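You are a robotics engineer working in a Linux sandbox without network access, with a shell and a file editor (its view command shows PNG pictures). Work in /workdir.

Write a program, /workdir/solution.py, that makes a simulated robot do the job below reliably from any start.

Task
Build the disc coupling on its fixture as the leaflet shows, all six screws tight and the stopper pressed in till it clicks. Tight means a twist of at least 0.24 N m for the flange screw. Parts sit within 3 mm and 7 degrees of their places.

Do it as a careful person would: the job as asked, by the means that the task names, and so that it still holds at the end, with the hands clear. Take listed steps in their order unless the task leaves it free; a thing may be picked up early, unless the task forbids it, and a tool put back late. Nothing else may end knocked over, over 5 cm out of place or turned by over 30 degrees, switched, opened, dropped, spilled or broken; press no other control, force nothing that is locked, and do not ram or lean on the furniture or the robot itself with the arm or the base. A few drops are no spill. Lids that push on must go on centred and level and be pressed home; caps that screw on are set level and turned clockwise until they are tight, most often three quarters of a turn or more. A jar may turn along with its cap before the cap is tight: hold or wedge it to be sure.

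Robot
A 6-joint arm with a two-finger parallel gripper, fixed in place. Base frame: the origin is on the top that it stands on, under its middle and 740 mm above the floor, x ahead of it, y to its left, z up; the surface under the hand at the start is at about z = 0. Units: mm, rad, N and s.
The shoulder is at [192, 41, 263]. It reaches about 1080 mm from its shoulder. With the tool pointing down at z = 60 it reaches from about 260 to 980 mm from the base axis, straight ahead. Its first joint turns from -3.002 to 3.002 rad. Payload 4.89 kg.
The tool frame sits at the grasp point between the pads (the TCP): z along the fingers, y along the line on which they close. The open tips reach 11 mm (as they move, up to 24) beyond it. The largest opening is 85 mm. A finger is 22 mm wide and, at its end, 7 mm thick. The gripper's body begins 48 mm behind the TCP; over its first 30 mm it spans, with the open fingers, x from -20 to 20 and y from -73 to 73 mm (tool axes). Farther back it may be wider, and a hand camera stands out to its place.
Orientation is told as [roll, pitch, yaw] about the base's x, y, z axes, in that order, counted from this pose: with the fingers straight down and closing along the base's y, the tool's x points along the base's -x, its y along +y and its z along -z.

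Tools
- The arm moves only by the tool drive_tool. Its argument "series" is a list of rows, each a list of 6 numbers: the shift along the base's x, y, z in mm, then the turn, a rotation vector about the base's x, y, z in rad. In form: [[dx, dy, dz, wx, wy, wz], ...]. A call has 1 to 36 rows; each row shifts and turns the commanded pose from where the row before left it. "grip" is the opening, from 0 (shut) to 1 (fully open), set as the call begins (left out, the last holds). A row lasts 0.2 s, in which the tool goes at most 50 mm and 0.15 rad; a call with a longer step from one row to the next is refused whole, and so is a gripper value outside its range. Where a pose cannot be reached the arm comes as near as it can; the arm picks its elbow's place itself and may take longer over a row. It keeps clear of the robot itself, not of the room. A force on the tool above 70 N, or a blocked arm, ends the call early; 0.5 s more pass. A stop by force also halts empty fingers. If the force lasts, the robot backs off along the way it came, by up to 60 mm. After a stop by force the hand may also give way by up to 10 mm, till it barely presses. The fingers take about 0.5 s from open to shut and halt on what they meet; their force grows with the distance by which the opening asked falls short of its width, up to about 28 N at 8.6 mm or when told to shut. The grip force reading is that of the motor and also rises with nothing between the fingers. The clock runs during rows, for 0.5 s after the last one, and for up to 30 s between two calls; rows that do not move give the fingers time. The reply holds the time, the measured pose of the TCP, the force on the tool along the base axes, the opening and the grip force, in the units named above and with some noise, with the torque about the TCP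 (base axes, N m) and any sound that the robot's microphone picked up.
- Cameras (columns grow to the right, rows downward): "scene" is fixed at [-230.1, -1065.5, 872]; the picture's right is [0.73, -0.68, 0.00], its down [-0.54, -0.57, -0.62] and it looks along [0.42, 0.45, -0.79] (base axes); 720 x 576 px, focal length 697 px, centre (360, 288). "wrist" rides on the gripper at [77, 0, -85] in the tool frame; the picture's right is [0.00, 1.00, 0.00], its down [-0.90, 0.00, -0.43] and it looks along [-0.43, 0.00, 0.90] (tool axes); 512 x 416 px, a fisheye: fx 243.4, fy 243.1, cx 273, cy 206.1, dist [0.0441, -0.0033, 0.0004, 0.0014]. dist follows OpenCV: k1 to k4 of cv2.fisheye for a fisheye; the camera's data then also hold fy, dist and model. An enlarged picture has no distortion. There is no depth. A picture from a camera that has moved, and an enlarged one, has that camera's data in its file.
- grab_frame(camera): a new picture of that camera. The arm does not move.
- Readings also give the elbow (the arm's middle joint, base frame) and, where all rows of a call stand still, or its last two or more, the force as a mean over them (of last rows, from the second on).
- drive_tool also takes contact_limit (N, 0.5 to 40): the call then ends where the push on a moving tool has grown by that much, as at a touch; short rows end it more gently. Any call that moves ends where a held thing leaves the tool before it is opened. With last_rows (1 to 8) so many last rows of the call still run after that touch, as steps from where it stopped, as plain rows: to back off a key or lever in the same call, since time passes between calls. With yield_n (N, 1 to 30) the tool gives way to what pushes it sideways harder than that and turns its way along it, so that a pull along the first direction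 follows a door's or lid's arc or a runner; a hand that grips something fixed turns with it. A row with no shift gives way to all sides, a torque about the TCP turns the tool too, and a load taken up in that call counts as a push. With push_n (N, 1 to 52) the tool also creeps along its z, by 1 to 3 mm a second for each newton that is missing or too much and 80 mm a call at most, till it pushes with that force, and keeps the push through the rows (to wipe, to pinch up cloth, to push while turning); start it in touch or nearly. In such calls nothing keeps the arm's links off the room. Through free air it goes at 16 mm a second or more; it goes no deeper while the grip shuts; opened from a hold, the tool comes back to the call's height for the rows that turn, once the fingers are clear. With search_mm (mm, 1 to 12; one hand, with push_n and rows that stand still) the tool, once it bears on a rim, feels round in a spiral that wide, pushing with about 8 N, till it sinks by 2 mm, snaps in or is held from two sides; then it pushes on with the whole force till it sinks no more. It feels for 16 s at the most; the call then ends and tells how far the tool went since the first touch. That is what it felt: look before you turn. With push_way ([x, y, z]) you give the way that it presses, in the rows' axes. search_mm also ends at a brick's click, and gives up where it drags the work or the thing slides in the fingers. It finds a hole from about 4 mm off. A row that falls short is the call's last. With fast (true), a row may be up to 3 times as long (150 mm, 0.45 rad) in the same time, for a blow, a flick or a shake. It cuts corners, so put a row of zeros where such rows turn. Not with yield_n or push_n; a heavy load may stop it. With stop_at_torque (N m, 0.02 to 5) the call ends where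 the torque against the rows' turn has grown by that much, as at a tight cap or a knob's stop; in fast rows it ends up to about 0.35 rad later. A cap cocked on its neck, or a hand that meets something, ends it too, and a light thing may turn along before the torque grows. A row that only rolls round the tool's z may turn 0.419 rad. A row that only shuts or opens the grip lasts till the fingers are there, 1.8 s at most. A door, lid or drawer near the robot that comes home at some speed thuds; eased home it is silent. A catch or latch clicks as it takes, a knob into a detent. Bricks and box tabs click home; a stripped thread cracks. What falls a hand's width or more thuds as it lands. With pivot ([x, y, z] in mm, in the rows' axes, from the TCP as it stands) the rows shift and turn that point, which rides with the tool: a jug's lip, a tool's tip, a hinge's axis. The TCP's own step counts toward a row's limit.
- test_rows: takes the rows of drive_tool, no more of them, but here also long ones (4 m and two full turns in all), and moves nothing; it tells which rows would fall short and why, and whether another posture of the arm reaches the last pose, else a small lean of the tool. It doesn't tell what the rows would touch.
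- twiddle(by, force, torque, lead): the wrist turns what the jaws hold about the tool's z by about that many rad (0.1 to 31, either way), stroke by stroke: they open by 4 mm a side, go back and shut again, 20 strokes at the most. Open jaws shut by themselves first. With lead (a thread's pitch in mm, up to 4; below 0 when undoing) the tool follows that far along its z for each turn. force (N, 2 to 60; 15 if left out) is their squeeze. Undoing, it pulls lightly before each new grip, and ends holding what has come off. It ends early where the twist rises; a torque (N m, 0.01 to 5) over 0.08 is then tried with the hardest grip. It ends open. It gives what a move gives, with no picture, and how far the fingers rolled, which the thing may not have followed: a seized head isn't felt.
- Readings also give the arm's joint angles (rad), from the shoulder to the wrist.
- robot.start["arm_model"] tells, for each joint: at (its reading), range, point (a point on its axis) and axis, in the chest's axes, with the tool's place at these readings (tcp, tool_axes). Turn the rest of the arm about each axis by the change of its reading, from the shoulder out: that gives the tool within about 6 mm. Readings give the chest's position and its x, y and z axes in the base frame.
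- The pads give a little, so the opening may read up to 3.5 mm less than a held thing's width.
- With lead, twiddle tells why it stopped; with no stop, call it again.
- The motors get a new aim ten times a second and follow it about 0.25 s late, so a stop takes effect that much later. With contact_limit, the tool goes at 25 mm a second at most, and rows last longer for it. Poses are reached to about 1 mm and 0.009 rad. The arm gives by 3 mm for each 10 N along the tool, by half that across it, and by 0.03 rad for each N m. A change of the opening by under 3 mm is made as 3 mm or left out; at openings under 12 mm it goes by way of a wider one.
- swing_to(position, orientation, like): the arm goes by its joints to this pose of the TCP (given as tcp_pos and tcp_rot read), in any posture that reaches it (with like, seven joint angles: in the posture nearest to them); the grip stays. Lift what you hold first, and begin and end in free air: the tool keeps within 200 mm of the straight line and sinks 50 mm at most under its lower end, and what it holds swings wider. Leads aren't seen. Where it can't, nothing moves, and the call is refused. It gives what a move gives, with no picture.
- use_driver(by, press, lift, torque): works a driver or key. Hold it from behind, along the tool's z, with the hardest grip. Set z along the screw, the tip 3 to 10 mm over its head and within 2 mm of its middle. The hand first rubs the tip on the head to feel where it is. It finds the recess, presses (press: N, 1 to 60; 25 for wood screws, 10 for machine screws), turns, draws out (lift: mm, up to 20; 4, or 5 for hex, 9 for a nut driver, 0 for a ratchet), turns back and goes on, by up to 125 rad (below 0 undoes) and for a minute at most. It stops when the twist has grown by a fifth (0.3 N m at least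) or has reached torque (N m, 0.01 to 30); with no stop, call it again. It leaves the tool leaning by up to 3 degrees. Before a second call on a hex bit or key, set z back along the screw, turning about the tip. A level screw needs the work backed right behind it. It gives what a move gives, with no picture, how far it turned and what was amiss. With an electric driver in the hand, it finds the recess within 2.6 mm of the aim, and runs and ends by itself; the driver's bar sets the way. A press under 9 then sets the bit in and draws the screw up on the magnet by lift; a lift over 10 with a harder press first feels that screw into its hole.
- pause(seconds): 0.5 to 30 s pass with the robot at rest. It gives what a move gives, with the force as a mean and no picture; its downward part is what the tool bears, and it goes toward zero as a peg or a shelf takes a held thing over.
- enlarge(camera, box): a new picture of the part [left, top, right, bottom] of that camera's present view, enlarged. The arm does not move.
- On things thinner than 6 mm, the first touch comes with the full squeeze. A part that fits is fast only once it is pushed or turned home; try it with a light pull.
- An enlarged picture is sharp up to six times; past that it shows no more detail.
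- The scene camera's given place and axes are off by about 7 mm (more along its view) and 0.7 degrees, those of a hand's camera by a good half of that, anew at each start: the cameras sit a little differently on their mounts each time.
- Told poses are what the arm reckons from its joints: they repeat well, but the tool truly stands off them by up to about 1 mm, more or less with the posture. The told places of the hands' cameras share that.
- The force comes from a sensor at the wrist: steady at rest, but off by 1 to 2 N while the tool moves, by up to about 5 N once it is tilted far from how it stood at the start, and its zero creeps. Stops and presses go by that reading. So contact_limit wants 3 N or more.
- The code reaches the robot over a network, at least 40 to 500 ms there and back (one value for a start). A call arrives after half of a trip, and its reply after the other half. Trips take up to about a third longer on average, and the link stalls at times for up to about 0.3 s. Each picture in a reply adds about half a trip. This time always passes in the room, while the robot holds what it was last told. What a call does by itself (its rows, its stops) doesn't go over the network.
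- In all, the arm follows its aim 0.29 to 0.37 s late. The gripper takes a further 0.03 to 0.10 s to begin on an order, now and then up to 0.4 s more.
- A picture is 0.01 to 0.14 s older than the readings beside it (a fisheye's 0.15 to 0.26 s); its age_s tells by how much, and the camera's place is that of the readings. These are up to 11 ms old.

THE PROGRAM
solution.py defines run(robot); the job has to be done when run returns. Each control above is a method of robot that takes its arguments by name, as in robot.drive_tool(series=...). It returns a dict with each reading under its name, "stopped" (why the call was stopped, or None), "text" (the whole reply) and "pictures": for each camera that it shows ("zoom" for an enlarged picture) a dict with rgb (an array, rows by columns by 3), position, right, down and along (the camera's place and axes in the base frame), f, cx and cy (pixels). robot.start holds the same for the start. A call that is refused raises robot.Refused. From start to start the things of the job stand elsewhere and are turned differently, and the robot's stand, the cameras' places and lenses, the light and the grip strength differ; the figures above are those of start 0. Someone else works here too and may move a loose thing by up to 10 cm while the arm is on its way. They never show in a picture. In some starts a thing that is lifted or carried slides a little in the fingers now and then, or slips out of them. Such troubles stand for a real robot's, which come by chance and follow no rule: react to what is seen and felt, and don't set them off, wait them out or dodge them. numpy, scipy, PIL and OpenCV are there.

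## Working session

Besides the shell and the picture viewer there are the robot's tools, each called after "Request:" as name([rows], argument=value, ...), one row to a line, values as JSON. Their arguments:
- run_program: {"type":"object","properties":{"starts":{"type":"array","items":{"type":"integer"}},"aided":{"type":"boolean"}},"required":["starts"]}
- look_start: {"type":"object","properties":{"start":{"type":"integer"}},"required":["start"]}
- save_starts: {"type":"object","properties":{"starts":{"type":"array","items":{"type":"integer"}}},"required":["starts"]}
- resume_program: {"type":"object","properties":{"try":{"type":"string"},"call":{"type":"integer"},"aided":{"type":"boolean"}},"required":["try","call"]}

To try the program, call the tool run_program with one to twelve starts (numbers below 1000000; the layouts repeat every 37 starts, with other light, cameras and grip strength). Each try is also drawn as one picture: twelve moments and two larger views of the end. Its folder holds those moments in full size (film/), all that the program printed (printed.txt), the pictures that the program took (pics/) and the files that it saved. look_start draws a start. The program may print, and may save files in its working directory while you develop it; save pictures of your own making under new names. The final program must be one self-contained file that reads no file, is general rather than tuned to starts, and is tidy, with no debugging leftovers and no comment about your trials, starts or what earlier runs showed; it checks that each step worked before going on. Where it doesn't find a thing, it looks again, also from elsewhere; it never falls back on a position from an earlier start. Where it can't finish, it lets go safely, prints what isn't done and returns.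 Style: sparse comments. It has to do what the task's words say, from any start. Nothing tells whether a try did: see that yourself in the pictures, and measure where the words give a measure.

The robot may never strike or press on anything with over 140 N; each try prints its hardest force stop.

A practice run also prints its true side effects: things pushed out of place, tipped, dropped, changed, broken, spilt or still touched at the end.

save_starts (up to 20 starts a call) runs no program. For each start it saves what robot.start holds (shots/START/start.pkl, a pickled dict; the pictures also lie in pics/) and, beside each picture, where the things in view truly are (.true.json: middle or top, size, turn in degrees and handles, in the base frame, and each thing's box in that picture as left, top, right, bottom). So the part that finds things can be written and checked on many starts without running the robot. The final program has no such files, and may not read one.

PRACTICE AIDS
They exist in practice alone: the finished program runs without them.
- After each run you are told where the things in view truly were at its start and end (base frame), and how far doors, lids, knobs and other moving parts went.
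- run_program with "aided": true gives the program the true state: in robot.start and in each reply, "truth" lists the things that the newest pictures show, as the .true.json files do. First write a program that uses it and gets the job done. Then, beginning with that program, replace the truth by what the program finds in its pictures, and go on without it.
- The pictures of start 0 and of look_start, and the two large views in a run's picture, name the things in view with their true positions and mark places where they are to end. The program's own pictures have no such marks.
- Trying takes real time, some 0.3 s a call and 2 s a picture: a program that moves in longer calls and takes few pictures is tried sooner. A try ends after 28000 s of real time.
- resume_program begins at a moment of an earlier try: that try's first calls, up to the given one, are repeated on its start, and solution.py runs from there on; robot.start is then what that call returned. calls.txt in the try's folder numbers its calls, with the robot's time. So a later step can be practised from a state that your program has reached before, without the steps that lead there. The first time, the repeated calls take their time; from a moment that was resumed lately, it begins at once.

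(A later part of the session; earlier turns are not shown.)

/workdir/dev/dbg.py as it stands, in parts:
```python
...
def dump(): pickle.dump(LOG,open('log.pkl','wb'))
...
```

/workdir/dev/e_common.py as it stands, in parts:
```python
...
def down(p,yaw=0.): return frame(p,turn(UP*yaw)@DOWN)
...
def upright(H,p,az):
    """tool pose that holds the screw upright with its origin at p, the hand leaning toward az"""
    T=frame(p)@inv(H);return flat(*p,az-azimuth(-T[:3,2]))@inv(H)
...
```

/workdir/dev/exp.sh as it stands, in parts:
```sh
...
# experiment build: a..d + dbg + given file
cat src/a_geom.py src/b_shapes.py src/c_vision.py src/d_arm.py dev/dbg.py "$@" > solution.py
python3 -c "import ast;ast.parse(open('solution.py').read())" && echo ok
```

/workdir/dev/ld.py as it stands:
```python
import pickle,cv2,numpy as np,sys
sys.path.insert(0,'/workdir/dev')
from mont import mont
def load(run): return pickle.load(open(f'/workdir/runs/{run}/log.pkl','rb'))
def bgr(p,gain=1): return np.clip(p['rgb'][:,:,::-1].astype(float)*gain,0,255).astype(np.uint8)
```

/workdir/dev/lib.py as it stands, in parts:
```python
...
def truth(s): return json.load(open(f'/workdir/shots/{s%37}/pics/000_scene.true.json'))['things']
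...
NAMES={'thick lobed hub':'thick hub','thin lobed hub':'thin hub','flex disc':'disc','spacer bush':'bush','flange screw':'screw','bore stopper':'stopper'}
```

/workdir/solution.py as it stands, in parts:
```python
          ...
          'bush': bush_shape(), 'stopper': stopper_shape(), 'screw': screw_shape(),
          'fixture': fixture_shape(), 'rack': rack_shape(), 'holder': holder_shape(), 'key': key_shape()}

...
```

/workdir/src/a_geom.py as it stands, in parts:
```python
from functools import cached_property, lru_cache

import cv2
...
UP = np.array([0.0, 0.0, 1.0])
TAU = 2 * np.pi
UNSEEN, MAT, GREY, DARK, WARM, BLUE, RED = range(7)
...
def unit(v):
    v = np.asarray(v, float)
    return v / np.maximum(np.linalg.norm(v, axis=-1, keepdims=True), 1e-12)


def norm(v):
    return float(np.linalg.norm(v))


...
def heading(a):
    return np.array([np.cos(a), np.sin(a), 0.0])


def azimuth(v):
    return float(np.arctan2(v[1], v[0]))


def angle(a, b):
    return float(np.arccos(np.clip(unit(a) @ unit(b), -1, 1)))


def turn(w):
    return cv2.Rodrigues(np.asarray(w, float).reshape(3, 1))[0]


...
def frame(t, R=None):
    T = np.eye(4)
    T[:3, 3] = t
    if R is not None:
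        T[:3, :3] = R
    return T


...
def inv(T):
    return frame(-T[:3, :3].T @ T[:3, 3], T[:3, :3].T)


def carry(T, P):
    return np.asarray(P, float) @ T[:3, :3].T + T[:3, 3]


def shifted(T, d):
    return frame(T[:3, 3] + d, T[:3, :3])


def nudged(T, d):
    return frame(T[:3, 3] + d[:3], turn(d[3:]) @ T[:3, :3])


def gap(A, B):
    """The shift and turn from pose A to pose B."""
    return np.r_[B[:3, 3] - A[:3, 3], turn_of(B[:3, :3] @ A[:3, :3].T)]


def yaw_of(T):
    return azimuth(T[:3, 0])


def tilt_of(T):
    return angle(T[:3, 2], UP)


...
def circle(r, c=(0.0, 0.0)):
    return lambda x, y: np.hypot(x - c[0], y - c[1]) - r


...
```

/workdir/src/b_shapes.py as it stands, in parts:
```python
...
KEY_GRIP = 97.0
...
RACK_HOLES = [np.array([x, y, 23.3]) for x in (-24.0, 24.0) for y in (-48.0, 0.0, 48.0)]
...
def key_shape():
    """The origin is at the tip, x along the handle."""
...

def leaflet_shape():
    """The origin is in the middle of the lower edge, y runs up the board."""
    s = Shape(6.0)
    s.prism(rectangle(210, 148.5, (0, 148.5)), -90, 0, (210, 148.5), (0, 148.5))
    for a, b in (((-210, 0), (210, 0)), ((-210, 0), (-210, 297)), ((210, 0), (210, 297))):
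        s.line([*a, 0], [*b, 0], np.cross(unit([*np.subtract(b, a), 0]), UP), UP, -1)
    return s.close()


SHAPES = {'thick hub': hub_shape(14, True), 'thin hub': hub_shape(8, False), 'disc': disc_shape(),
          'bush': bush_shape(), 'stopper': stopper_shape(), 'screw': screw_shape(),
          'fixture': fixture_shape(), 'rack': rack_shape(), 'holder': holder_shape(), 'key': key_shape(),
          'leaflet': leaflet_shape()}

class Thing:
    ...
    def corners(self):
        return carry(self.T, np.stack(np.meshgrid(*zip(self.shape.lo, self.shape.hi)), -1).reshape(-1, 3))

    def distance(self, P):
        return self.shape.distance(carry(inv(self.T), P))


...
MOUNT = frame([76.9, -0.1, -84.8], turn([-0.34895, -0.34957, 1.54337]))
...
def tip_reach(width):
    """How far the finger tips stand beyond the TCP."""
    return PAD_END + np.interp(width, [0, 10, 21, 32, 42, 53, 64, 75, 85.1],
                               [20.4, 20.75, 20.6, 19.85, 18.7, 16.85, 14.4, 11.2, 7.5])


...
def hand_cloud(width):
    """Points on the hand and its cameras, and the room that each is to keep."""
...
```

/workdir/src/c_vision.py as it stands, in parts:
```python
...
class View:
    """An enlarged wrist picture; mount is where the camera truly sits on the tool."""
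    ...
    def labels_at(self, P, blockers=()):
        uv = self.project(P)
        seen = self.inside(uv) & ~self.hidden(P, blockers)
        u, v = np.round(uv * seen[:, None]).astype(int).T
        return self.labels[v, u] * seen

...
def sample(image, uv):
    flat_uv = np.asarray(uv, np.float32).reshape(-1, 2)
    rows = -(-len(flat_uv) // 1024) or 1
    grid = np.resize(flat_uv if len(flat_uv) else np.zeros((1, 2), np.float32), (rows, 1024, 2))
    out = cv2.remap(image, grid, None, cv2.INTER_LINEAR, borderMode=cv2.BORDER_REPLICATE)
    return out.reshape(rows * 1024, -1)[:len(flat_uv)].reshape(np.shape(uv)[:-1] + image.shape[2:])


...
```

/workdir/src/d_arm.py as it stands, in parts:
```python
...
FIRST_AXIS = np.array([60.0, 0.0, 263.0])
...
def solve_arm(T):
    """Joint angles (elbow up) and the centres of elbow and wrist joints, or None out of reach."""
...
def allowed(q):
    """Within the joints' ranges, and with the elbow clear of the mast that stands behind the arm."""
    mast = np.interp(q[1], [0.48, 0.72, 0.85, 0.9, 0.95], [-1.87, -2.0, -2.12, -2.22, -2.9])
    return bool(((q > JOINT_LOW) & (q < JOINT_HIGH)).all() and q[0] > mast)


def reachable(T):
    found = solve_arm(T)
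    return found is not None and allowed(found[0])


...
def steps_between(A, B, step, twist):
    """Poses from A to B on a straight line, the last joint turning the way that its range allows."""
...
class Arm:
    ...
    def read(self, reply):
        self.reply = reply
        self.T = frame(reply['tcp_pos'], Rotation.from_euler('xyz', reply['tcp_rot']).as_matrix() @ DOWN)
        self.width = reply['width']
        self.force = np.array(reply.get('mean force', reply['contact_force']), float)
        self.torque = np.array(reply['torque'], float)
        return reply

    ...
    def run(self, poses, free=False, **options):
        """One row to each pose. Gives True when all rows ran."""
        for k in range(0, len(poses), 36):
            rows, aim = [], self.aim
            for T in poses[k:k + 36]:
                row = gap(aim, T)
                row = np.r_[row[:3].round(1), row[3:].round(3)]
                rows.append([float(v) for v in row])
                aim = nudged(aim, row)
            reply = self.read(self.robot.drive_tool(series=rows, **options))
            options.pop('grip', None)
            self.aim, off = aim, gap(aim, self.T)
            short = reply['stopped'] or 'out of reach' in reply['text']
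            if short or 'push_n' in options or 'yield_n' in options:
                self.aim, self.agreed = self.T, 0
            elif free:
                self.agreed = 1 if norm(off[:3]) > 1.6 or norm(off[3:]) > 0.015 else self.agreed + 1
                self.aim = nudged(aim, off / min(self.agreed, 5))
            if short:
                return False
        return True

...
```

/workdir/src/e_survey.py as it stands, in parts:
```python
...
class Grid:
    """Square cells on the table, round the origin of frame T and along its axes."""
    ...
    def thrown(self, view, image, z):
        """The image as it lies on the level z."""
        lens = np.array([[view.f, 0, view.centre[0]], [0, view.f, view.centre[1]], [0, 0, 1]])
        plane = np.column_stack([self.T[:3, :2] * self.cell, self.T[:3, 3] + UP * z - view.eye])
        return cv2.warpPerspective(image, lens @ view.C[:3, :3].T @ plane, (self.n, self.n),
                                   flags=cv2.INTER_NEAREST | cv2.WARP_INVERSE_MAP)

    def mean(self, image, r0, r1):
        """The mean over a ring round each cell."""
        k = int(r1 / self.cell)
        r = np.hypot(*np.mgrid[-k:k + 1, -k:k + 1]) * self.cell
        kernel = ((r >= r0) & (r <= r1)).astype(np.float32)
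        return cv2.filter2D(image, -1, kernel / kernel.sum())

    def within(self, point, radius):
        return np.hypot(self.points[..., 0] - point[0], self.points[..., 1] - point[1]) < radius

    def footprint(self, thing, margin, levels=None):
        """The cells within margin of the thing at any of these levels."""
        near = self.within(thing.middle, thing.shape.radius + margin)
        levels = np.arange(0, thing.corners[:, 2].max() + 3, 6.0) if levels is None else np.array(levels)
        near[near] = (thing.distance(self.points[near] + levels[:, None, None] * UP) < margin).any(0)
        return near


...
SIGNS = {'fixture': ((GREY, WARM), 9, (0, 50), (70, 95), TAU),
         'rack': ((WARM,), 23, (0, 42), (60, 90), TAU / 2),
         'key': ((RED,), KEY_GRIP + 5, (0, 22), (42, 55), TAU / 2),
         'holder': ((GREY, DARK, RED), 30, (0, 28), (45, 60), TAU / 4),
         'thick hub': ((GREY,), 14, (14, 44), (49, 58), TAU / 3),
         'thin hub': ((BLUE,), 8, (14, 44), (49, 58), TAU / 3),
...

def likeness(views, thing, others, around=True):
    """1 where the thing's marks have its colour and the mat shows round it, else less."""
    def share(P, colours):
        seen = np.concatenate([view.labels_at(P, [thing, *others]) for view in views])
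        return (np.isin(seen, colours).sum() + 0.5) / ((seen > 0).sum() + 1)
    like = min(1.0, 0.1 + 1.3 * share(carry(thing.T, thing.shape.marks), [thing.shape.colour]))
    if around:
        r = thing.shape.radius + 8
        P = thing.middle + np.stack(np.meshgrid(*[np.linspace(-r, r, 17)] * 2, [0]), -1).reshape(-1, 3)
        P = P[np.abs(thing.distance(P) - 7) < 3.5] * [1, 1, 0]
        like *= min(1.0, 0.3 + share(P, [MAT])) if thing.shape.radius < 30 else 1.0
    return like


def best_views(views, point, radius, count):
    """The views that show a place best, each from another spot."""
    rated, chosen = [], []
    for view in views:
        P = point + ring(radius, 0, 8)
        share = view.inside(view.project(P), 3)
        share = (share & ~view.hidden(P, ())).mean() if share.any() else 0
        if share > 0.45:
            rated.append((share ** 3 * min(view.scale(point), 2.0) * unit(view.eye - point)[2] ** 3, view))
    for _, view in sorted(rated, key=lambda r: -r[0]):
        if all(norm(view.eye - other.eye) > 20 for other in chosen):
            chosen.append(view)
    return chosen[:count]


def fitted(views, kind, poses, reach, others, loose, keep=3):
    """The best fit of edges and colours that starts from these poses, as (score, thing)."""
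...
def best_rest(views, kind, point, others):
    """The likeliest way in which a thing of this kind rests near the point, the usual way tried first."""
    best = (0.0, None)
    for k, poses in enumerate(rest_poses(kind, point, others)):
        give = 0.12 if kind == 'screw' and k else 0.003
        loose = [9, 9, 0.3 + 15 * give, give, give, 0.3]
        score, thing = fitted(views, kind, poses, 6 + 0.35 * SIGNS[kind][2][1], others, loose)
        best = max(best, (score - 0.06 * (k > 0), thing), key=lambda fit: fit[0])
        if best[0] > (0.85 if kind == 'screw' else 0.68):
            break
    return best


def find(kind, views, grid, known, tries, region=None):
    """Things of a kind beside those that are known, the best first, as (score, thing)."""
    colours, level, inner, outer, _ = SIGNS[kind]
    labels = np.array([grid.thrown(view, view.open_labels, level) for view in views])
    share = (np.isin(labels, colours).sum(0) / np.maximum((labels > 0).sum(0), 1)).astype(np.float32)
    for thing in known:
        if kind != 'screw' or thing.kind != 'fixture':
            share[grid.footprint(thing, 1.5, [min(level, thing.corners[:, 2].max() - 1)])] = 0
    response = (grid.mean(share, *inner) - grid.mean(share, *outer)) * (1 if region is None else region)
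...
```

```bash
cd /workdir; python3 - <<'EOF'
import re
def sub(f,a,b):
    s=open(f).read();assert s.count(a)==1,(f,a,s.count(a));open(f,'w').write(s.replace(a,b))
s=open('src/b_shapes.py').read()
i=s.index('def leaflet_shape');j=s.index('SHAPES = {')
s=s[:i]+s[j:];s=s.replace(""" 'key': key_shape(),
          'leaflet': leaflet_shape()}""",""" 'key': key_shape()}""")
open('src/b_shapes.py','w').write(s)
sub('src/a_geom.py','from functools import cached_property, lru_cache\n','from collections import namedtuple\nfrom functools import cached_property, lru_cache\n')
s=open('src/e_survey.py').read()
s=s[:s.index('def likeness')]+'''def likeness(views, thing, others):
    """1 where the thing's marks have its colour and, for a small one, the mat shows round it; else less."""
    def share(P, colours):
        seen = np.concatenate([view.labels_at(P, [thing, *others]) for view in views])
        return (np.isin(seen, colours).sum() + 0.5) / ((seen > 0).sum() + 1)
    like = min(1.0, 0.1 + 1.6 * share(carry(thing.T, thing.shape.marks), [thing.shape.colour]))
    if thing.shape.radius < 30 and thing.middle[2] < 20:
        r = thing.shape.radius + 8
        P = thing.middle + np.stack(np.meshgrid(*[np.linspace(-r, r, 17)] * 2, [0]), -1).reshape(-1, 3)
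        like *= min(1.0, 0.3 + share(P[np.abs(thing.distance(P) - 7) < 3.5] * [1, 1, 0], [MAT]))
    return like


'''+s[s.index('def best_views'):s.index('def find(')]+'''def beside(point, things, reach=110):
    return [t for t in things if t.distance(point[None])[0] < reach]


def clash(a, b):
    if a.kind == b.kind:
        return norm(a.middle - b.middle) < 14
    return not {a.kind, b.kind} & {'key', 'rack'} and b.distance(a.middle[None])[0] < 1


def find(kind, views, grid, known, count, odds):
    """Things of a kind beside those that are known, the best first; odds weighs each cell of the grid."""
    colours, level, inner, outer, _ = SIGNS[kind]
    labels = np.array([grid.thrown(view, view.open_labels, level) for view in views])
    share = (np.isin(labels, colours).sum(0) / np.maximum((labels > 0).sum(0), 1)).astype(np.float32)
    for thing in known:
        if kind != 'screw' or thing.kind != 'fixture':
            share[grid.footprint(thing, 1.5, [min(level, thing.corners[:, 2].max() - 1)])] = 0
    response = (grid.mean(share, *inner) - grid.mean(share, *outer)) * odds
    found = []

    def keep(score, thing):
        score *= sample(odds, grid.cell_of(thing.middle[None]))[0]
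        if score > 0.36 and not any(clash(thing, other) for other in known):
            rivals = [fit for fit in found if clash(thing, fit[1])]
            if all(score > fit[0] for fit in rivals):
                found[:] = [fit for fit in found if fit not in rivals] + [(score, thing)]
    for rack in [t for t in known if t.kind == 'rack' and kind == 'screw']:
        for hole in carry(rack.T, RACK_HOLES):
            chosen = best_views(views, hole, 20, 3)
            if chosen:
                keep(*fitted(chosen, kind, [frame(hole + UP * 10)], 3, beside(hole, known), [2, 2, 2, .05, .05, 1e-3]))
    for _ in range(2 * count + (6 if inner[1] < 20 else 2)):
        at = np.unravel_index(response.argmax(), response.shape)
        if response[at] < 0.15 or sum(score > 0.75 for score, _ in found) >= count:
            break
        point = grid.points[at]
        response[grid.within(point, max(inner[1] + 4, 18))] = 0
        chosen = best_views(views, point + UP * level, inner[1] + 14, 3)
        if chosen:
            keep(*best_rest(chosen, kind, point, beside(point, known)))
    return sorted(found, key=lambda fit: -fit[0])[:count]


LEVELS = np.array([10.0, 20.0, 35.0, 60.0, 100.0, 140.0, 200.0, 280.0])


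def heights_seen(views, grid):
    """For each cell, the lowest level at which some picture looks through it onto the mat."""
    mats = [cv2.erode((view.labels == MAT).astype(np.uint8), np.ones((7, 7), np.uint8)) for view in views]
    height = np.full((grid.n, grid.n), LEVELS[-1])
    for z in np.r_[LEVELS[-2::-1], 0]:
        height[sum(grid.thrown(view, mat, z) for view, mat in zip(views, mats)) > 0] = z
    return height


def leaflet_heights(height, grid):
    """The height of the board that leans back behind the fixture, 0 off it; the grid's x points to the front."""
    mid = grid.n // 2
    depth = (height[:, mid::-1] > 60).argmax(1)
    edge = int(np.median(depth[mid - 12:mid + 12]))
    rows = ndimage.binary_opening(height[:, mid - edge - 2] > 20, np.ones(20))
    back = (mid - edge + 2 - np.arange(grid.n)) * grid.cell
    return rows[:, None] * np.clip(back * 1.9, 0, LEVELS[-1])
'''
s=s.replace('''    def within(self, point, radius):''','''    def cell_of(self, P):
        return carry(inv(self.T), P)[:, :2] / self.cell

    def within(self, point, radius):''')
s=s.replace("score - 0.06 * (k > 0)","score - (0.05 if kind == 'screw' else 0.12) * (k > 0)")
open('src/e_survey.py','w').write(s)
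sub('src/d_arm.py','''            if short or 'push_n' in options or 'yield_n' in options:
                self.aim, self.agreed = self.T, 0
''','''            if short or 'search_mm' in options:
                self.aim, self.agreed = self.T, 0
            elif 'push_n' in options:
                self.aim, self.agreed = shifted(aim, UP * off[2]), 0
''')
EOF
cat > src/f_plan.py <<'EOF'


# ---------------------------------------------------------------- planning

BLOCKED = 100.0
TURNS = np.arange(24) * TAU / 24

# For each kind: its width in the jaws and their opening, the grasp's place on its axis,
# the least and the greatest depth of that place in the pads, and how far the tips may sink below it.
GRASPS = {'thick hub': (36.0, 60.0, 21.5, 0.0, 6.0, 6.0), 'thin hub': (36.0, 60.0, 21.5, 0.0, 6.0, 6.0),
          'disc': (82.8, 85.1, 7.0, 0.0, 3.0, 3.0), 'bush': (19.0, 34.0, 7.5, 0.0, 3.0, 3.0),
          'stopper': (26.0, 42.0, 12.5, 0.0, 3.0, 3.0), 'screw': (18.0, 32.0, 0.75, 3.5, 5.0, 9.0),
          'key': (16.0, 34.0, KEY_GRIP, 21.0, 27.0, 27.0)}
TIP_HEIGHT = 1.4

Grip = namedtuple('Grip', 'tool width opening cost')
Plan = namedtuple('Plan', 'cost thing grip target', defaults=(BLOCKED, None, None, None))


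def lean_of(tool):
    return angle(tool[:3, 2], -UP)


def grip_at(point, closing, lean, width, opening, least, most, sink):
    """The hand closes along a line through the point and leans about that line, its lowest corner kept up."""
    z = turn(closing * lean) @ unit(closing * closing[2] - UP)
    x = np.cross(closing, z)
    sink = min(sink, point[2] - TIP_HEIGHT - abs(closing[2]) * (opening / 2 + 6.6))
    inset = np.clip((sink + least * z[2]) / max(abs(x[2]), 1e-3), 3.5, 11)
    depth = np.clip((sink - inset * abs(x[2])) / -z[2], 0.7 * least, most)
    tool = frame(point + x * np.sign(x[2]) * (11 - inset) - z * (tip_reach(width) - depth),
                 np.column_stack([x, closing, z]))
    oblique = 1 - unit(carry(tool, MOUNT[:3, 3]) - point)[2]
    return Grip(tool, width, opening, 10 * lean_of(tool) ** 2 + 5 * oblique + 25 * abs(closing[2]))


def grips(thing, lengthwise=False):
    """All ways to take hold of a thing, the plainest first."""
    width, opening, along, least, most, sink = GRASPS[thing.kind]
    point, axis = carry(thing.T, UP * along), thing.T[:3, 2]
    ways, leans = [heading(a) for a in TURNS], np.arange(-5, 6) * 0.17
    if thing.kind in ('disc', 'key'):
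        ways = [heading(yaw_of(thing.T) + TAU / 4 + a) for a in TURNS[::4 if thing.kind == 'disc' else 12]]
    elif abs(axis[2]) < 0.8:
        across, leans = unit(np.cross(UP, axis)), np.arange(-10, 11) * 0.113
        ways = [side * turn(axis * roll) @ across for side in (1, -1) for roll in (0, 0.11, -0.11)]
        least, sink = max(least, 1.5), 9.0
    found = [grip_at(point, way, lean, width, opening, least, most, sink) for way in ways for lean in leans]
    if lengthwise and thing.kind == 'screw' and 0 < axis[2] < 0.5:
        ends = [grip_at(thing.middle * [1, 1, 0] + UP * 5.5, side * unit(axis * [1, 1, 0]), lean, 35.3, 50.0, 1.0, 4.0, 9.0)
                for side in (1, -1) for lean in leans]
        found += [grip._replace(cost=grip.cost + 12) for grip in ends]
    return sorted(found, key=lambda grip: grip.cost)


def release_width(width):
    return min(width + 11, 85.1)


def places(kind, targets, hold):
    """The target poses, for a round thing in every turn about the upright."""
    if kind in ('bush', 'screw', 'stopper'):
        start = [azimuth((T @ inv(hold))[:3, 1]) for T in targets]
        return [nudged(T, np.r_[0, 0, 0, UP * (a - a0)]) for T, a0 in zip(targets, start) for a in TURNS]
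    return targets


@lru_cache(None)
def body_cloud(kind):
    shape = SHAPES[kind]
    lines = [np.linspace(a, b, 2 + int((b - a) / 14)) for a, b in zip(shape.lo, shape.hi)]
    P = np.stack(np.meshgrid(*lines), -1).reshape(-1, 3)
    return P[shape.distance(P) < 8]


def within_reach(T):
    """The pose itself or, if it is too far out, the nearest towards the arm's base."""
    inward = unit((FIRST_AXIS - T[:3, 3]) * [1, 1, 0])
    return next((P for P in (shifted(T, inward * d) for d in range(0, 200, 8)) if reachable(P)), T)


class Room:
    """The things that are known, and a map of heights for all else."""

    def __init__(self, grid, height, things):
        self.grid, self.things, self.banned = grid, things, []
        self.leaflet = leaflet_heights(height, grid)
        mat = np.flatnonzero((height == 0).sum(0) > 20)
        height[:, mat.max() - 3:] = 0
        self.height = height
        self.update()

    def update(self):
        for thing in self.things:
            self.height[self.grid.footprint(thing, 10 + 0.45 * thing.corners[:, 2].max())] = 0
        wide = ndimage.binary_opening(self.height > 0, np.ones((6, 6)))
        height = np.where(self.leaflet > 0, self.leaflet, np.maximum(self.height, 140 * wide))
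        self.maps = np.dstack([ndimage.distance_transform_edt(height <= z) * self.grid.cell
                               for z in np.r_[0, LEVELS[:-1]]]).astype(np.float32)

    def unknown(self, P):
        """How far each point is from all that the map holds."""
        i, j = np.clip(self.grid.cell_of(P).round().astype(int), 0, self.grid.n - 1).T
        return np.hypot(self.maps[j, i], np.maximum(P[:, 2:] - LEVELS, 0)).min(1)

    def crowding(self, P, rooms, skip=(), floor=0.0):
        """A cost for how near the points come to anything: BLOCKED or more if they lack their room."""
        low = (P[:, 2] - rooms).min() - floor
        spares = [max((self.unknown(P) - rooms).min() - 6, -5)] + [low] * int(low < 0)
        lo, hi = (P - rooms[:, None]).min(0), (P + rooms[:, None]).max(0)
        for thing in self.things:
            middle, reach = thing.middle, thing.shape.radius + 6
            if thing not in skip and (middle > lo - reach).all() and (middle < hi + reach).all():
                near = ((P - middle) ** 2).sum(1) < (rooms + reach) ** 2
                if near.any():
                    spares.append((thing.distance(P[near]) - rooms[near]).min())
        spares = np.array(spares)
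        return float((0.15 * np.clip(6 - spares, 0, 6) ** 2 + (spares < 0) * (BLOCKED - 10 * spares)).sum())

    def robot_cloud(self, tool, width, joints):
        P, rooms = hand_cloud(round(width))
        links = np.vstack([np.linspace(joints[0], joints[1], 6), joints[2:]])
        return np.vstack([carry(tool, P), links]), np.r_[rooms, np.full(len(links), 60.0)]

    def pose_cost(self, tool, widths, skip, rise):
        """What it costs to stand at a pose that is entered from above, and the last joint's angle there."""
        found, top = solve_arm(tool), shifted(tool, UP * rise)
        if found is None or not allowed(found[0]) or not reachable(top) or abs(found[0][5]) > 2.85:
            return 3 * BLOCKED, 0.0
        cost = 6.0 * (not reachable(shifted(top, 14 * unit((tool[:3, 3] - FIRST_AXIS) * [1, 1, 0]))))
        cost += 12.0 * sum(norm(gap(T, tool) * [1, 1, 1, 40, 40, 40]) < 14 for T in self.banned)
        for width in widths:
            if cost < BLOCKED:
                cost += self.crowding(*self.robot_cloud(tool, width, found[1]), skip) / len(widths) ** (cost < 0)
        return cost, found[0][5]

    def grip_cost(self, thing, grip, skip=()):
        cost, roll = self.pose_cost(grip.tool, (grip.width, grip.opening), (thing, *skip), hover_of(thing.kind) + 8)
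        return cost + grip.cost, roll

    def placing(self, thing, hold, width, targets, roll, bound=BLOCKED, memory=None):
        """The best target for a thing held like this, as (cost, pose); earlier targets are preferred."""
        best, memory = (bound, None), {} if memory is None else memory
        for T in places(thing.kind, targets, hold):
            tool = T @ inv(hold)
            cost = 10 * lean_of(tool) ** 2 + 0.5 * max(T[2, 3] - targets[0][2, 3], 0) * (thing.kind != 'key')
            if cost < best[0]:
                name = (tool[:3] * [30, 30, 30, 1.5]).round().astype(int).tobytes()
                if name not in memory:
                    memory[name] = self.pose_cost(tool, (width, release_width(width)), (thing,), 48)
                cost += memory[name][0] + 0.25 * abs(memory[name][1] - roll)
                best = min(best, (cost, T), key=lambda choice: choice[0])
        return best

    def plan(self, things, targets, roll, skip=(), lengthwise=False):
        """The best way to bring one of these things to one of the targets; its thing is None if there is none."""
        best, memory, choices = Plan(), {}, []
        for thing in things:
            bound = BLOCKED
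            for grip in grips(thing, lengthwise):
                turned = angle(-grip.tool[:3, 2] @ thing.T[:3, :3], UP @ targets[0][:3, :3])
                least = 10 * turned ** 2
                if turned < 1.2 and grip.cost + least < bound:
                    cost, grip_roll = self.grip_cost(thing, grip, skip)
                    cost += 0.25 * abs(grip_roll - roll)
                    bound = min(bound, cost + least + 25)
                    choices.append((cost + least, cost, grip_roll, thing, grip))
        for least, cost, grip_roll, thing, grip in sorted(choices, key=lambda choice: choice[0]):
            if least < best.cost:
                more, T = self.placing(thing, inv(grip.tool) @ thing.T, grip.width, targets, grip_roll,
                                       best.cost - cost, memory)
                best = best if T is None else Plan(cost + more, thing, grip, T)
        return best

    def free_spots(self, thing, count):
        """Open places on the table, in easy reach and apart from each other."""
        P = self.grid.points[::4, ::4].reshape(-1, 3)
        far = np.linalg.norm((P - FIRST_AXIS)[:, :2], axis=1)
        P = P[(far > 480) & (far < 830) & (self.height[::4, ::4].ravel() == 0)]
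        P = P[np.abs(carry(inv(self.things[0].T), P)[:, :2]).max(1) < 270]
        clear = np.min([self.unknown(P)] + [t.distance(P + UP * 6) - 30 * (t.shape.radius > 75)
                                            for t in self.things if t is not thing], axis=0)
        worth = np.minimum(clear, 75 + thing.shape.radius) - 0.03 * np.linalg.norm(P - thing.middle, axis=1)
        spots = []
        for k in np.argsort(-worth):
            if len(spots) < count and clear[k] > thing.shape.radius + 12 and all(norm(P[k] - p) > 70 for p in spots):
                spots.append(P[k])
        return spots

    def route(self, start, goal, width, load=None, hold=None):
        """Corners of the lowest way that is clear: up, across and down."""
        cargo = carry(hold, body_cloud(load.kind)) if load else np.zeros((0, 3))
        best = (np.inf, None)
        for level in (0, 70, 90, 110, 135, 165, 200, 250, 300, 350):
            a, b = (within_reach(shifted(T, UP * max(level - T[2, 3], 0))) for T in (start, goal))
            worst = 0.0
            for T in [a] + steps_between(a, b, 24, 0.2):
                found = solve_arm(T)
                if found is None or not allowed(found[0]):
                    worst = max(worst, 1.5 * BLOCKED)
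                else:
                    P, rooms = self.robot_cloud(T, width, found[1])
                    worst = max(worst, self.crowding(np.vstack([P, carry(T, cargo)]),
                                                     np.r_[rooms, np.zeros(len(cargo))] + 10, (load,), 26))
                if worst >= best[0]:
                    break
            best = min(best, (worst, [a, b, goal]), key=lambda way: way[0])
            if worst < BLOCKED:
                break
        return best[1]


def hover_of(kind):
    return 55.0 if kind == 'key' else 38.0
EOF
cd dev; cat > t17.py <<'EOF'
from lib import *
for s in map(int,sys.argv[1:]):
    L=load('018_start%d'%s);t0=time.time()
    m,kn=pickle.load(open('/workdir/runs/018_start%d/found.pkl'%s,'rb'))
    W=[View(p,m,85) for t,r,p in L if t.startswith('tile')]
    known=[Thing(*k) for k in kn[:4]];tr=truth(s);g=Grid(known[0].T,2.5);g5=Grid(known[0].T,5.)
    H=heights_seen(W,g5);H0=H.copy();room=Room(g5,H,known)
    far=np.linalg.norm(g.points-known[0].T[:3,3],axis=2)
    odds=(np.clip(1-(far-330)/600,0,1)*(far<600)*(cv2.resize(room.leaflet,(g.n,g.n))<25)).astype(np.float32)
    print('START',s)
    for kind,n in (('thick hub',1),('thin hub',1),('disc',1),('stopper',1),('screw',6),('bush',6)):
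        f=find(kind,W,g,known,n,odds);line=''
        for k,(sc,t) in enumerate(f):
            c=[norm((t.middle-x['centre'])) for x in tr if NAMES[x['name']]==kind]
            line+=' %.2f'%sc+'(%.1f'%min(c)+(' t%.0f'%np.degrees(tilt_of(t.T)) if abs(tilt_of(t.T)-1.36*(kind=='screw'))>.03 else '')+')'
        print('  %s'%kind+line,end='\n' if n>1 or kind=='stopper' else '')
        known+=[t for sc,t in f]
    print('  %.0fs'%(time.time()-t0))
    pickle.dump((m,[(t.kind,t.T) for t in known],H0),open('/workdir/runs/018_start%d/found2.pkl'%s,'wb'))
EOF
export OMP_NUM_THREADS=1; (python3 t17.py 7 12 13 15 16 > /tmp/a.txt 2>&1 & python3 t17.py 23 27 28 29 30 > /tmp/b.txt 2>&1; wait); cat /tmp/a.txt /tmp/b.txt
```

```text
START 7
  thick hub 0.90(1.6)  thin hub 0.92(0.8)  disc  stopper 0.98(1.4)
  screw 0.95(1.0) 0.93(1.2) 0.91(1.0) 0.90(1.4) 0.88(1.5) 0.87(1.6)
  bush 0.83(0.6) 0.81(1.3) 0.78(1.5) 0.78(1.3) 0.74(2.4) 0.73(1.5)
  9s
START 12
  thick hub 0.92(0.6)  thin hub 0.93(1.4)  disc  stopper 0.93(0.7)
  screw 0.94(1.3) 0.89(1.1) 0.89(1.0) 0.80(0.9) 0.46(402.2) 0.38(539.1)
  bush 0.83(0.8) 0.82(1.4) 0.80(1.3) 0.80(1.6) 0.80(0.7) 0.73(0.8)
  13s
START 13
  thick hub 0.86(1.3)  thin hub 0.92(0.9)  disc  stopper 0.94(0.6)
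  screw 0.90(1.2) 0.88(1.5) 0.88(0.8) 0.86(0.8) 0.85(0.9) 0.85(1.2 t99)
  bush 0.82(0.9) 0.82(1.5) 0.81(1.4) 0.79(1.0) 0.73(1.1) 0.71(0.7)
  11s
START 15
  thick hub 0.90(0.5)  thin hub 0.96(1.2)  disc  stopper 0.97(0.5)
  screw 0.95(1.2) 0.94(0.9) 0.93(0.5) 0.93(1.0) 0.92(0.9) 0.90(1.1)
Traceback (most recent call last):
  File "/workdir/dev/t17.py", line 12, in <module>
    f=find(kind,W,g,known,n,odds);line=''
  File "<string>", line 1002, in find
  File "<string>", line 984, in keep
AttributeError: 'NoneType' object has no attribute 'middle'
START 23
  thick hub 0.88(1.4)  thin hub 0.91(0.7)  disc  stopper 0.93(0.6)
  screw 0.88(0.4) 0.88(0.8) 0.87(0.7) 0.87(1.1) 0.81(1.1) 0.80(1.1)
  bush 0.86(0.8) 0.86(1.0) 0.84(0.1) 0.82(0.7) 0.82(0.4) 0.76(0.4)
  7s
START 27
  thick hub 0.89(0.7)  thin hub 0.94(0.7)  disc 0.89(0.3)  stopper 0.97(0.7)
  screw 0.95(0.9) 0.94(0.5) 0.92(0.7) 0.91(0.5) 0.57(365.3) 0.37(412.0)
  bush 0.82(0.6) 0.80(0.3) 0.80(0.9) 0.77(0.8) 0.75(0.9) 0.57(256.5 t90)
  12s
START 28
  thick hub 0.94(1.2)  thin hub 0.95(0.5)  disc 0.91(0.4)  stopper 0.93(0.5)
  screw 0.97(1.0) 0.96(0.6) 0.94(0.8) 0.92(0.4) 0.84(0.8) 0.63(0.9 t2)
  bush 0.88(0.7) 0.88(0.4) 0.80(0.2) 0.78(0.6) 0.51(226.0 t90) 0.44(396.7)
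  13s
START 29
  thick hub 0.91(1.6)  thin hub 0.97(0.4)  disc  stopper 0.93(1.2)
  screw 0.96(1.3) 0.95(0.7) 0.94(0.4) 0.92(0.5) 0.90(0.8) 0.85(1.0 t107)
  bush 0.88(1.0) 0.86(0.6) 0.80(0.6) 0.77(1.3) 0.77(1.1) 0.72(0.4)
  11s
START 30
  thick hub 0.89(1.0)  thin hub 0.95(0.6)  disc  stopper 0.94(0.6)
  screw 0.93(0.6) 0.92(1.1) 0.89(1.6) 0.87(1.1 t101) 0.86(0.4) 0.82(0.6)
Traceback (most recent call last):
  File "/workdir/dev/t17.py", line 12, in <module>
    f=find(kind,W,g,known,n,odds);line=''
  File "<string>", line 1002, in find
  File "<string>", line 984, in keep
AttributeError: 'NoneType' object has no attribute 'middle'
```

```bash
cd /workdir/dev; cat > t18.py <<'EOF'
from lib import *
ims=[]
for s in map(int,sys.argv[1:]):
    L=load('018_start%d'%s)
    m,kn=pickle.load(open('/workdir/runs/018_start%d/found.pkl'%s,'rb'))
    W=[View(p,m,85) for t,r,p in L if t.startswith('tile')]
    known=[Thing(*k) for k in kn[:4]];tr=truth(s);g5=Grid(known[0].T,5.)
    H=heights_seen(W,g5);H0=H.copy();room=Room(g5,H,known)
    a=cv2.applyColorMap((np.sqrt(H0/280)*255).astype(np.uint8),cv2.COLORMAP_JET)
    Hn=(room.maps==0).sum(2);b=cv2.applyColorMap((Hn*31).astype(np.uint8),cv2.COLORMAP_JET)
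    im=[cv2.resize(x,None,fx=1.6,fy=1.6,interpolation=0) for x in (a,b)]
    for x in tr:
        u=g5.cell_of(np.array([x['centre']],float))[0]*1.6
        for i in im: cv2.circle(i,tuple(u.astype(int)),6,(255,255,255),1)
    ims.append(np.vstack(im))
cv2.imwrite('/workdir/v/a.png',np.hstack(ims))
EOF
python3 t18.py 12 27 28
```

```text
(no output)
```

View /workdir/v/a.png

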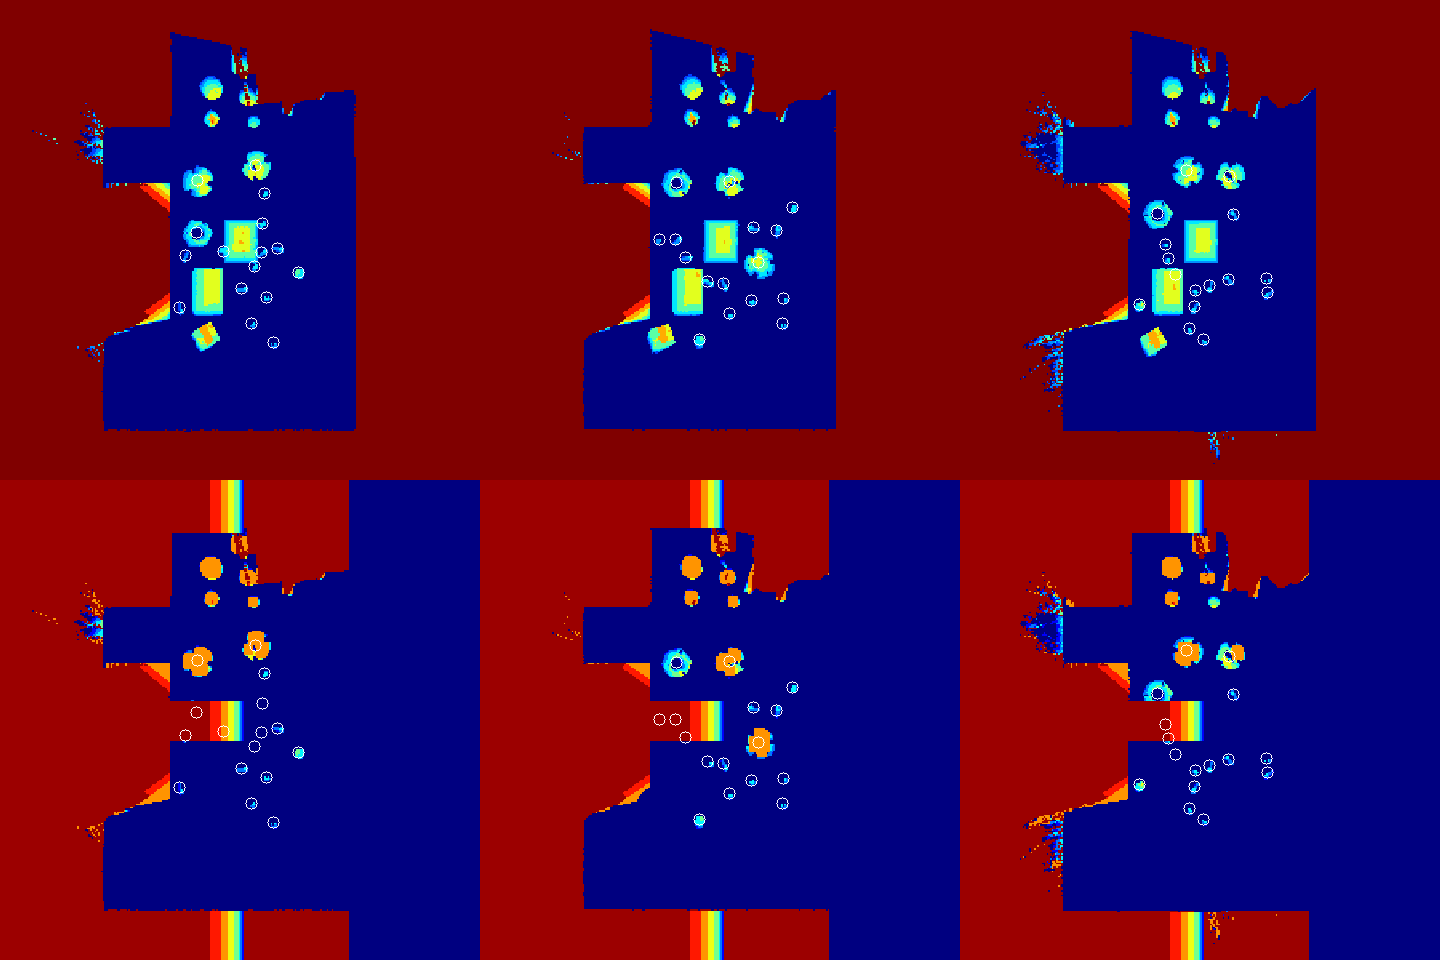

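```bash
cd /workdir; cat > dev/sub.py <<'EOF'
def sub(f,a,b):
    f='/workdir/src/'+f;s=open(f).read();assert s.count(a)==1,(f,a,s.count(a));open(f,'w').write(s.replace(a,b))
EOF
cd dev; python3 - <<'EOF'
from sub import sub
sub('e_survey.py','''    depth = (height[:, mid::-1] > 60).argmax(1)
    edge = int(np.median(depth[mid - 12:mid + 12]))
    rows = ndimage.binary_opening(height[:, mid - edge - 2] > 20, np.ones(20))
    back = (mid - edge + 2 - np.arange(grid.n)) * grid.cell
    return rows[:, None] * np.clip(back * 1.9, 0, LEVELS[-1])''','''    edge = mid - int(np.median((height[mid - 15:mid + 15, mid::-1] == LEVELS[-1]).argmax(1)))
    runs = ndimage.label(height[:, edge - 3] > 0)[0]
    rows = (runs == np.median(runs[mid - 15:mid + 15])) & (runs > 0)
    return rows[:, None] * np.clip(1.9 * (edge + 1 - np.arange(grid.n)) * grid.cell, 0, LEVELS[-1])''')
sub('e_survey.py',"    best = (0.0, None)\n    for k, poses","    best = (-1.0, None)\n    for k, poses")
EOF
export OMP_NUM_THREADS=1; (python3 t17.py 7 12 13 15 16 > /tmp/a.txt 2>&1 & python3 t17.py 23 27 28 29 30 > /tmp/b.txt 2>&1; wait); cat /tmp/a.txt /tmp/b.txt
```

```text
START 7
  thick hub 0.90(1.6)  thin hub 0.92(0.8)  disc 0.90(1.2)  stopper 0.98(1.4)
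  screw 0.96(1.4) 0.95(1.0) 0.93(1.2) 0.91(1.0) 0.88(1.5) 0.87(1.6)
  bush 0.83(0.6) 0.81(1.3) 0.78(1.5) 0.78(1.3) 0.74(2.4) 0.73(1.5)
  9s
START 12
  thick hub 0.92(0.6)  thin hub 0.93(1.4)  disc 0.87(1.2)  stopper 0.93(0.7)
  screw 0.94(1.3) 0.93(1.4) 0.89(1.1) 0.89(1.0) 0.83(0.8 t110) 0.80(0.9)
  bush 0.83(0.8) 0.82(1.4) 0.80(1.3) 0.80(1.6) 0.80(0.7) 0.73(0.8)
  9s
START 13
  thick hub 0.86(1.3)  thin hub 0.92(0.9)  disc 0.80(1.0)  stopper 0.94(0.6)
  screw 0.90(1.2) 0.88(1.5) 0.88(0.8) 0.86(0.8) 0.85(0.9) 0.85(1.2 t99)
  bush 0.82(0.9) 0.82(1.5) 0.81(1.4) 0.79(1.0) 0.73(1.1) 0.71(0.7)
  10s
START 15
  thick hub 0.90(0.5)  thin hub 0.96(1.2)  disc 0.89(0.7)  stopper 0.97(0.5)
  screw 0.95(1.2) 0.94(0.9) 0.93(0.5) 0.93(1.0) 0.92(0.9) 0.90(1.1)
  bush 0.86(0.3) 0.83(0.4) 0.82(0.8) 0.82(0.8) 0.78(0.8) 0.71(0.7)
  9s
START 16
  thick hub 0.90(2.0)  thin hub 0.91(1.6)  disc 0.82(1.6)  stopper 0.92(1.5)
  screw 0.92(1.7) 0.90(1.7) 0.89(1.3) 0.89(1.4) 0.88(1.7) 0.88(1.3)
  bush 0.87(1.7) 0.81(1.0) 0.80(1.6) 0.79(0.9) 0.78(1.4) 0.78(1.6)
  6s
START 23
  thick hub 0.88(1.4)  thin hub 0.91(0.7)  disc 0.83(1.6)  stopper 0.93(0.6)
  screw 0.89(1.1) 0.88(0.4) 0.88(0.8) 0.87(0.7) 0.87(1.1) 0.81(1.1)
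  bush 0.86(0.8) 0.86(1.0) 0.84(0.1) 0.82(0.7) 0.82(0.4) 0.76(0.4)
  6s
START 27
  thick hub 0.89(0.7)  thin hub 0.94(0.7)  disc 0.89(0.3)  stopper 0.97(0.7)
  screw 0.95(0.9) 0.94(0.5) 0.93(0.7) 0.92(0.7) 0.91(0.5) 0.91(0.5)
  bush 0.82(0.6) 0.82(0.4) 0.80(0.3) 0.80(0.9) 0.77(0.8) 0.75(0.9)
  9s
START 28
  thick hub 0.94(1.2)  thin hub 0.95(0.5)  disc 0.91(0.4)  stopper 0.93(0.5)
  screw 0.97(1.0) 0.96(0.6) 0.94(0.8) 0.92(0.4) 0.84(0.8) 0.63(0.9 t2)
  bush 0.88(0.7) 0.88(0.4) 0.81(0.6) 0.80(0.2) 0.79(0.8) 0.78(0.6)
  9s
START 29
  thick hub 0.91(1.6)  thin hub 0.97(0.4)  disc 0.89(0.4)  stopper 0.93(1.2)
  screw 0.96(1.3) 0.95(0.7) 0.94(0.4) 0.92(0.5) 0.90(0.8) 0.85(1.0 t107)
  bush 0.88(1.0) 0.86(0.6) 0.80(0.6) 0.77(1.3) 0.77(1.1) 0.72(0.4)
  9s
START 30
  thick hub 0.89(1.0)  thin hub 0.95(0.6)  disc 0.84(0.4)  stopper 0.94(0.6)
  screw 0.93(0.6) 0.92(1.1) 0.89(1.6) 0.87(1.1 t101) 0.86(0.4) 0.82(0.6)
  bush 0.84(0.3) 0.83(0.6) 0.83(0.4) 0.80(0.6) 0.73(1.1) 0.69(0.8)
  9s
```

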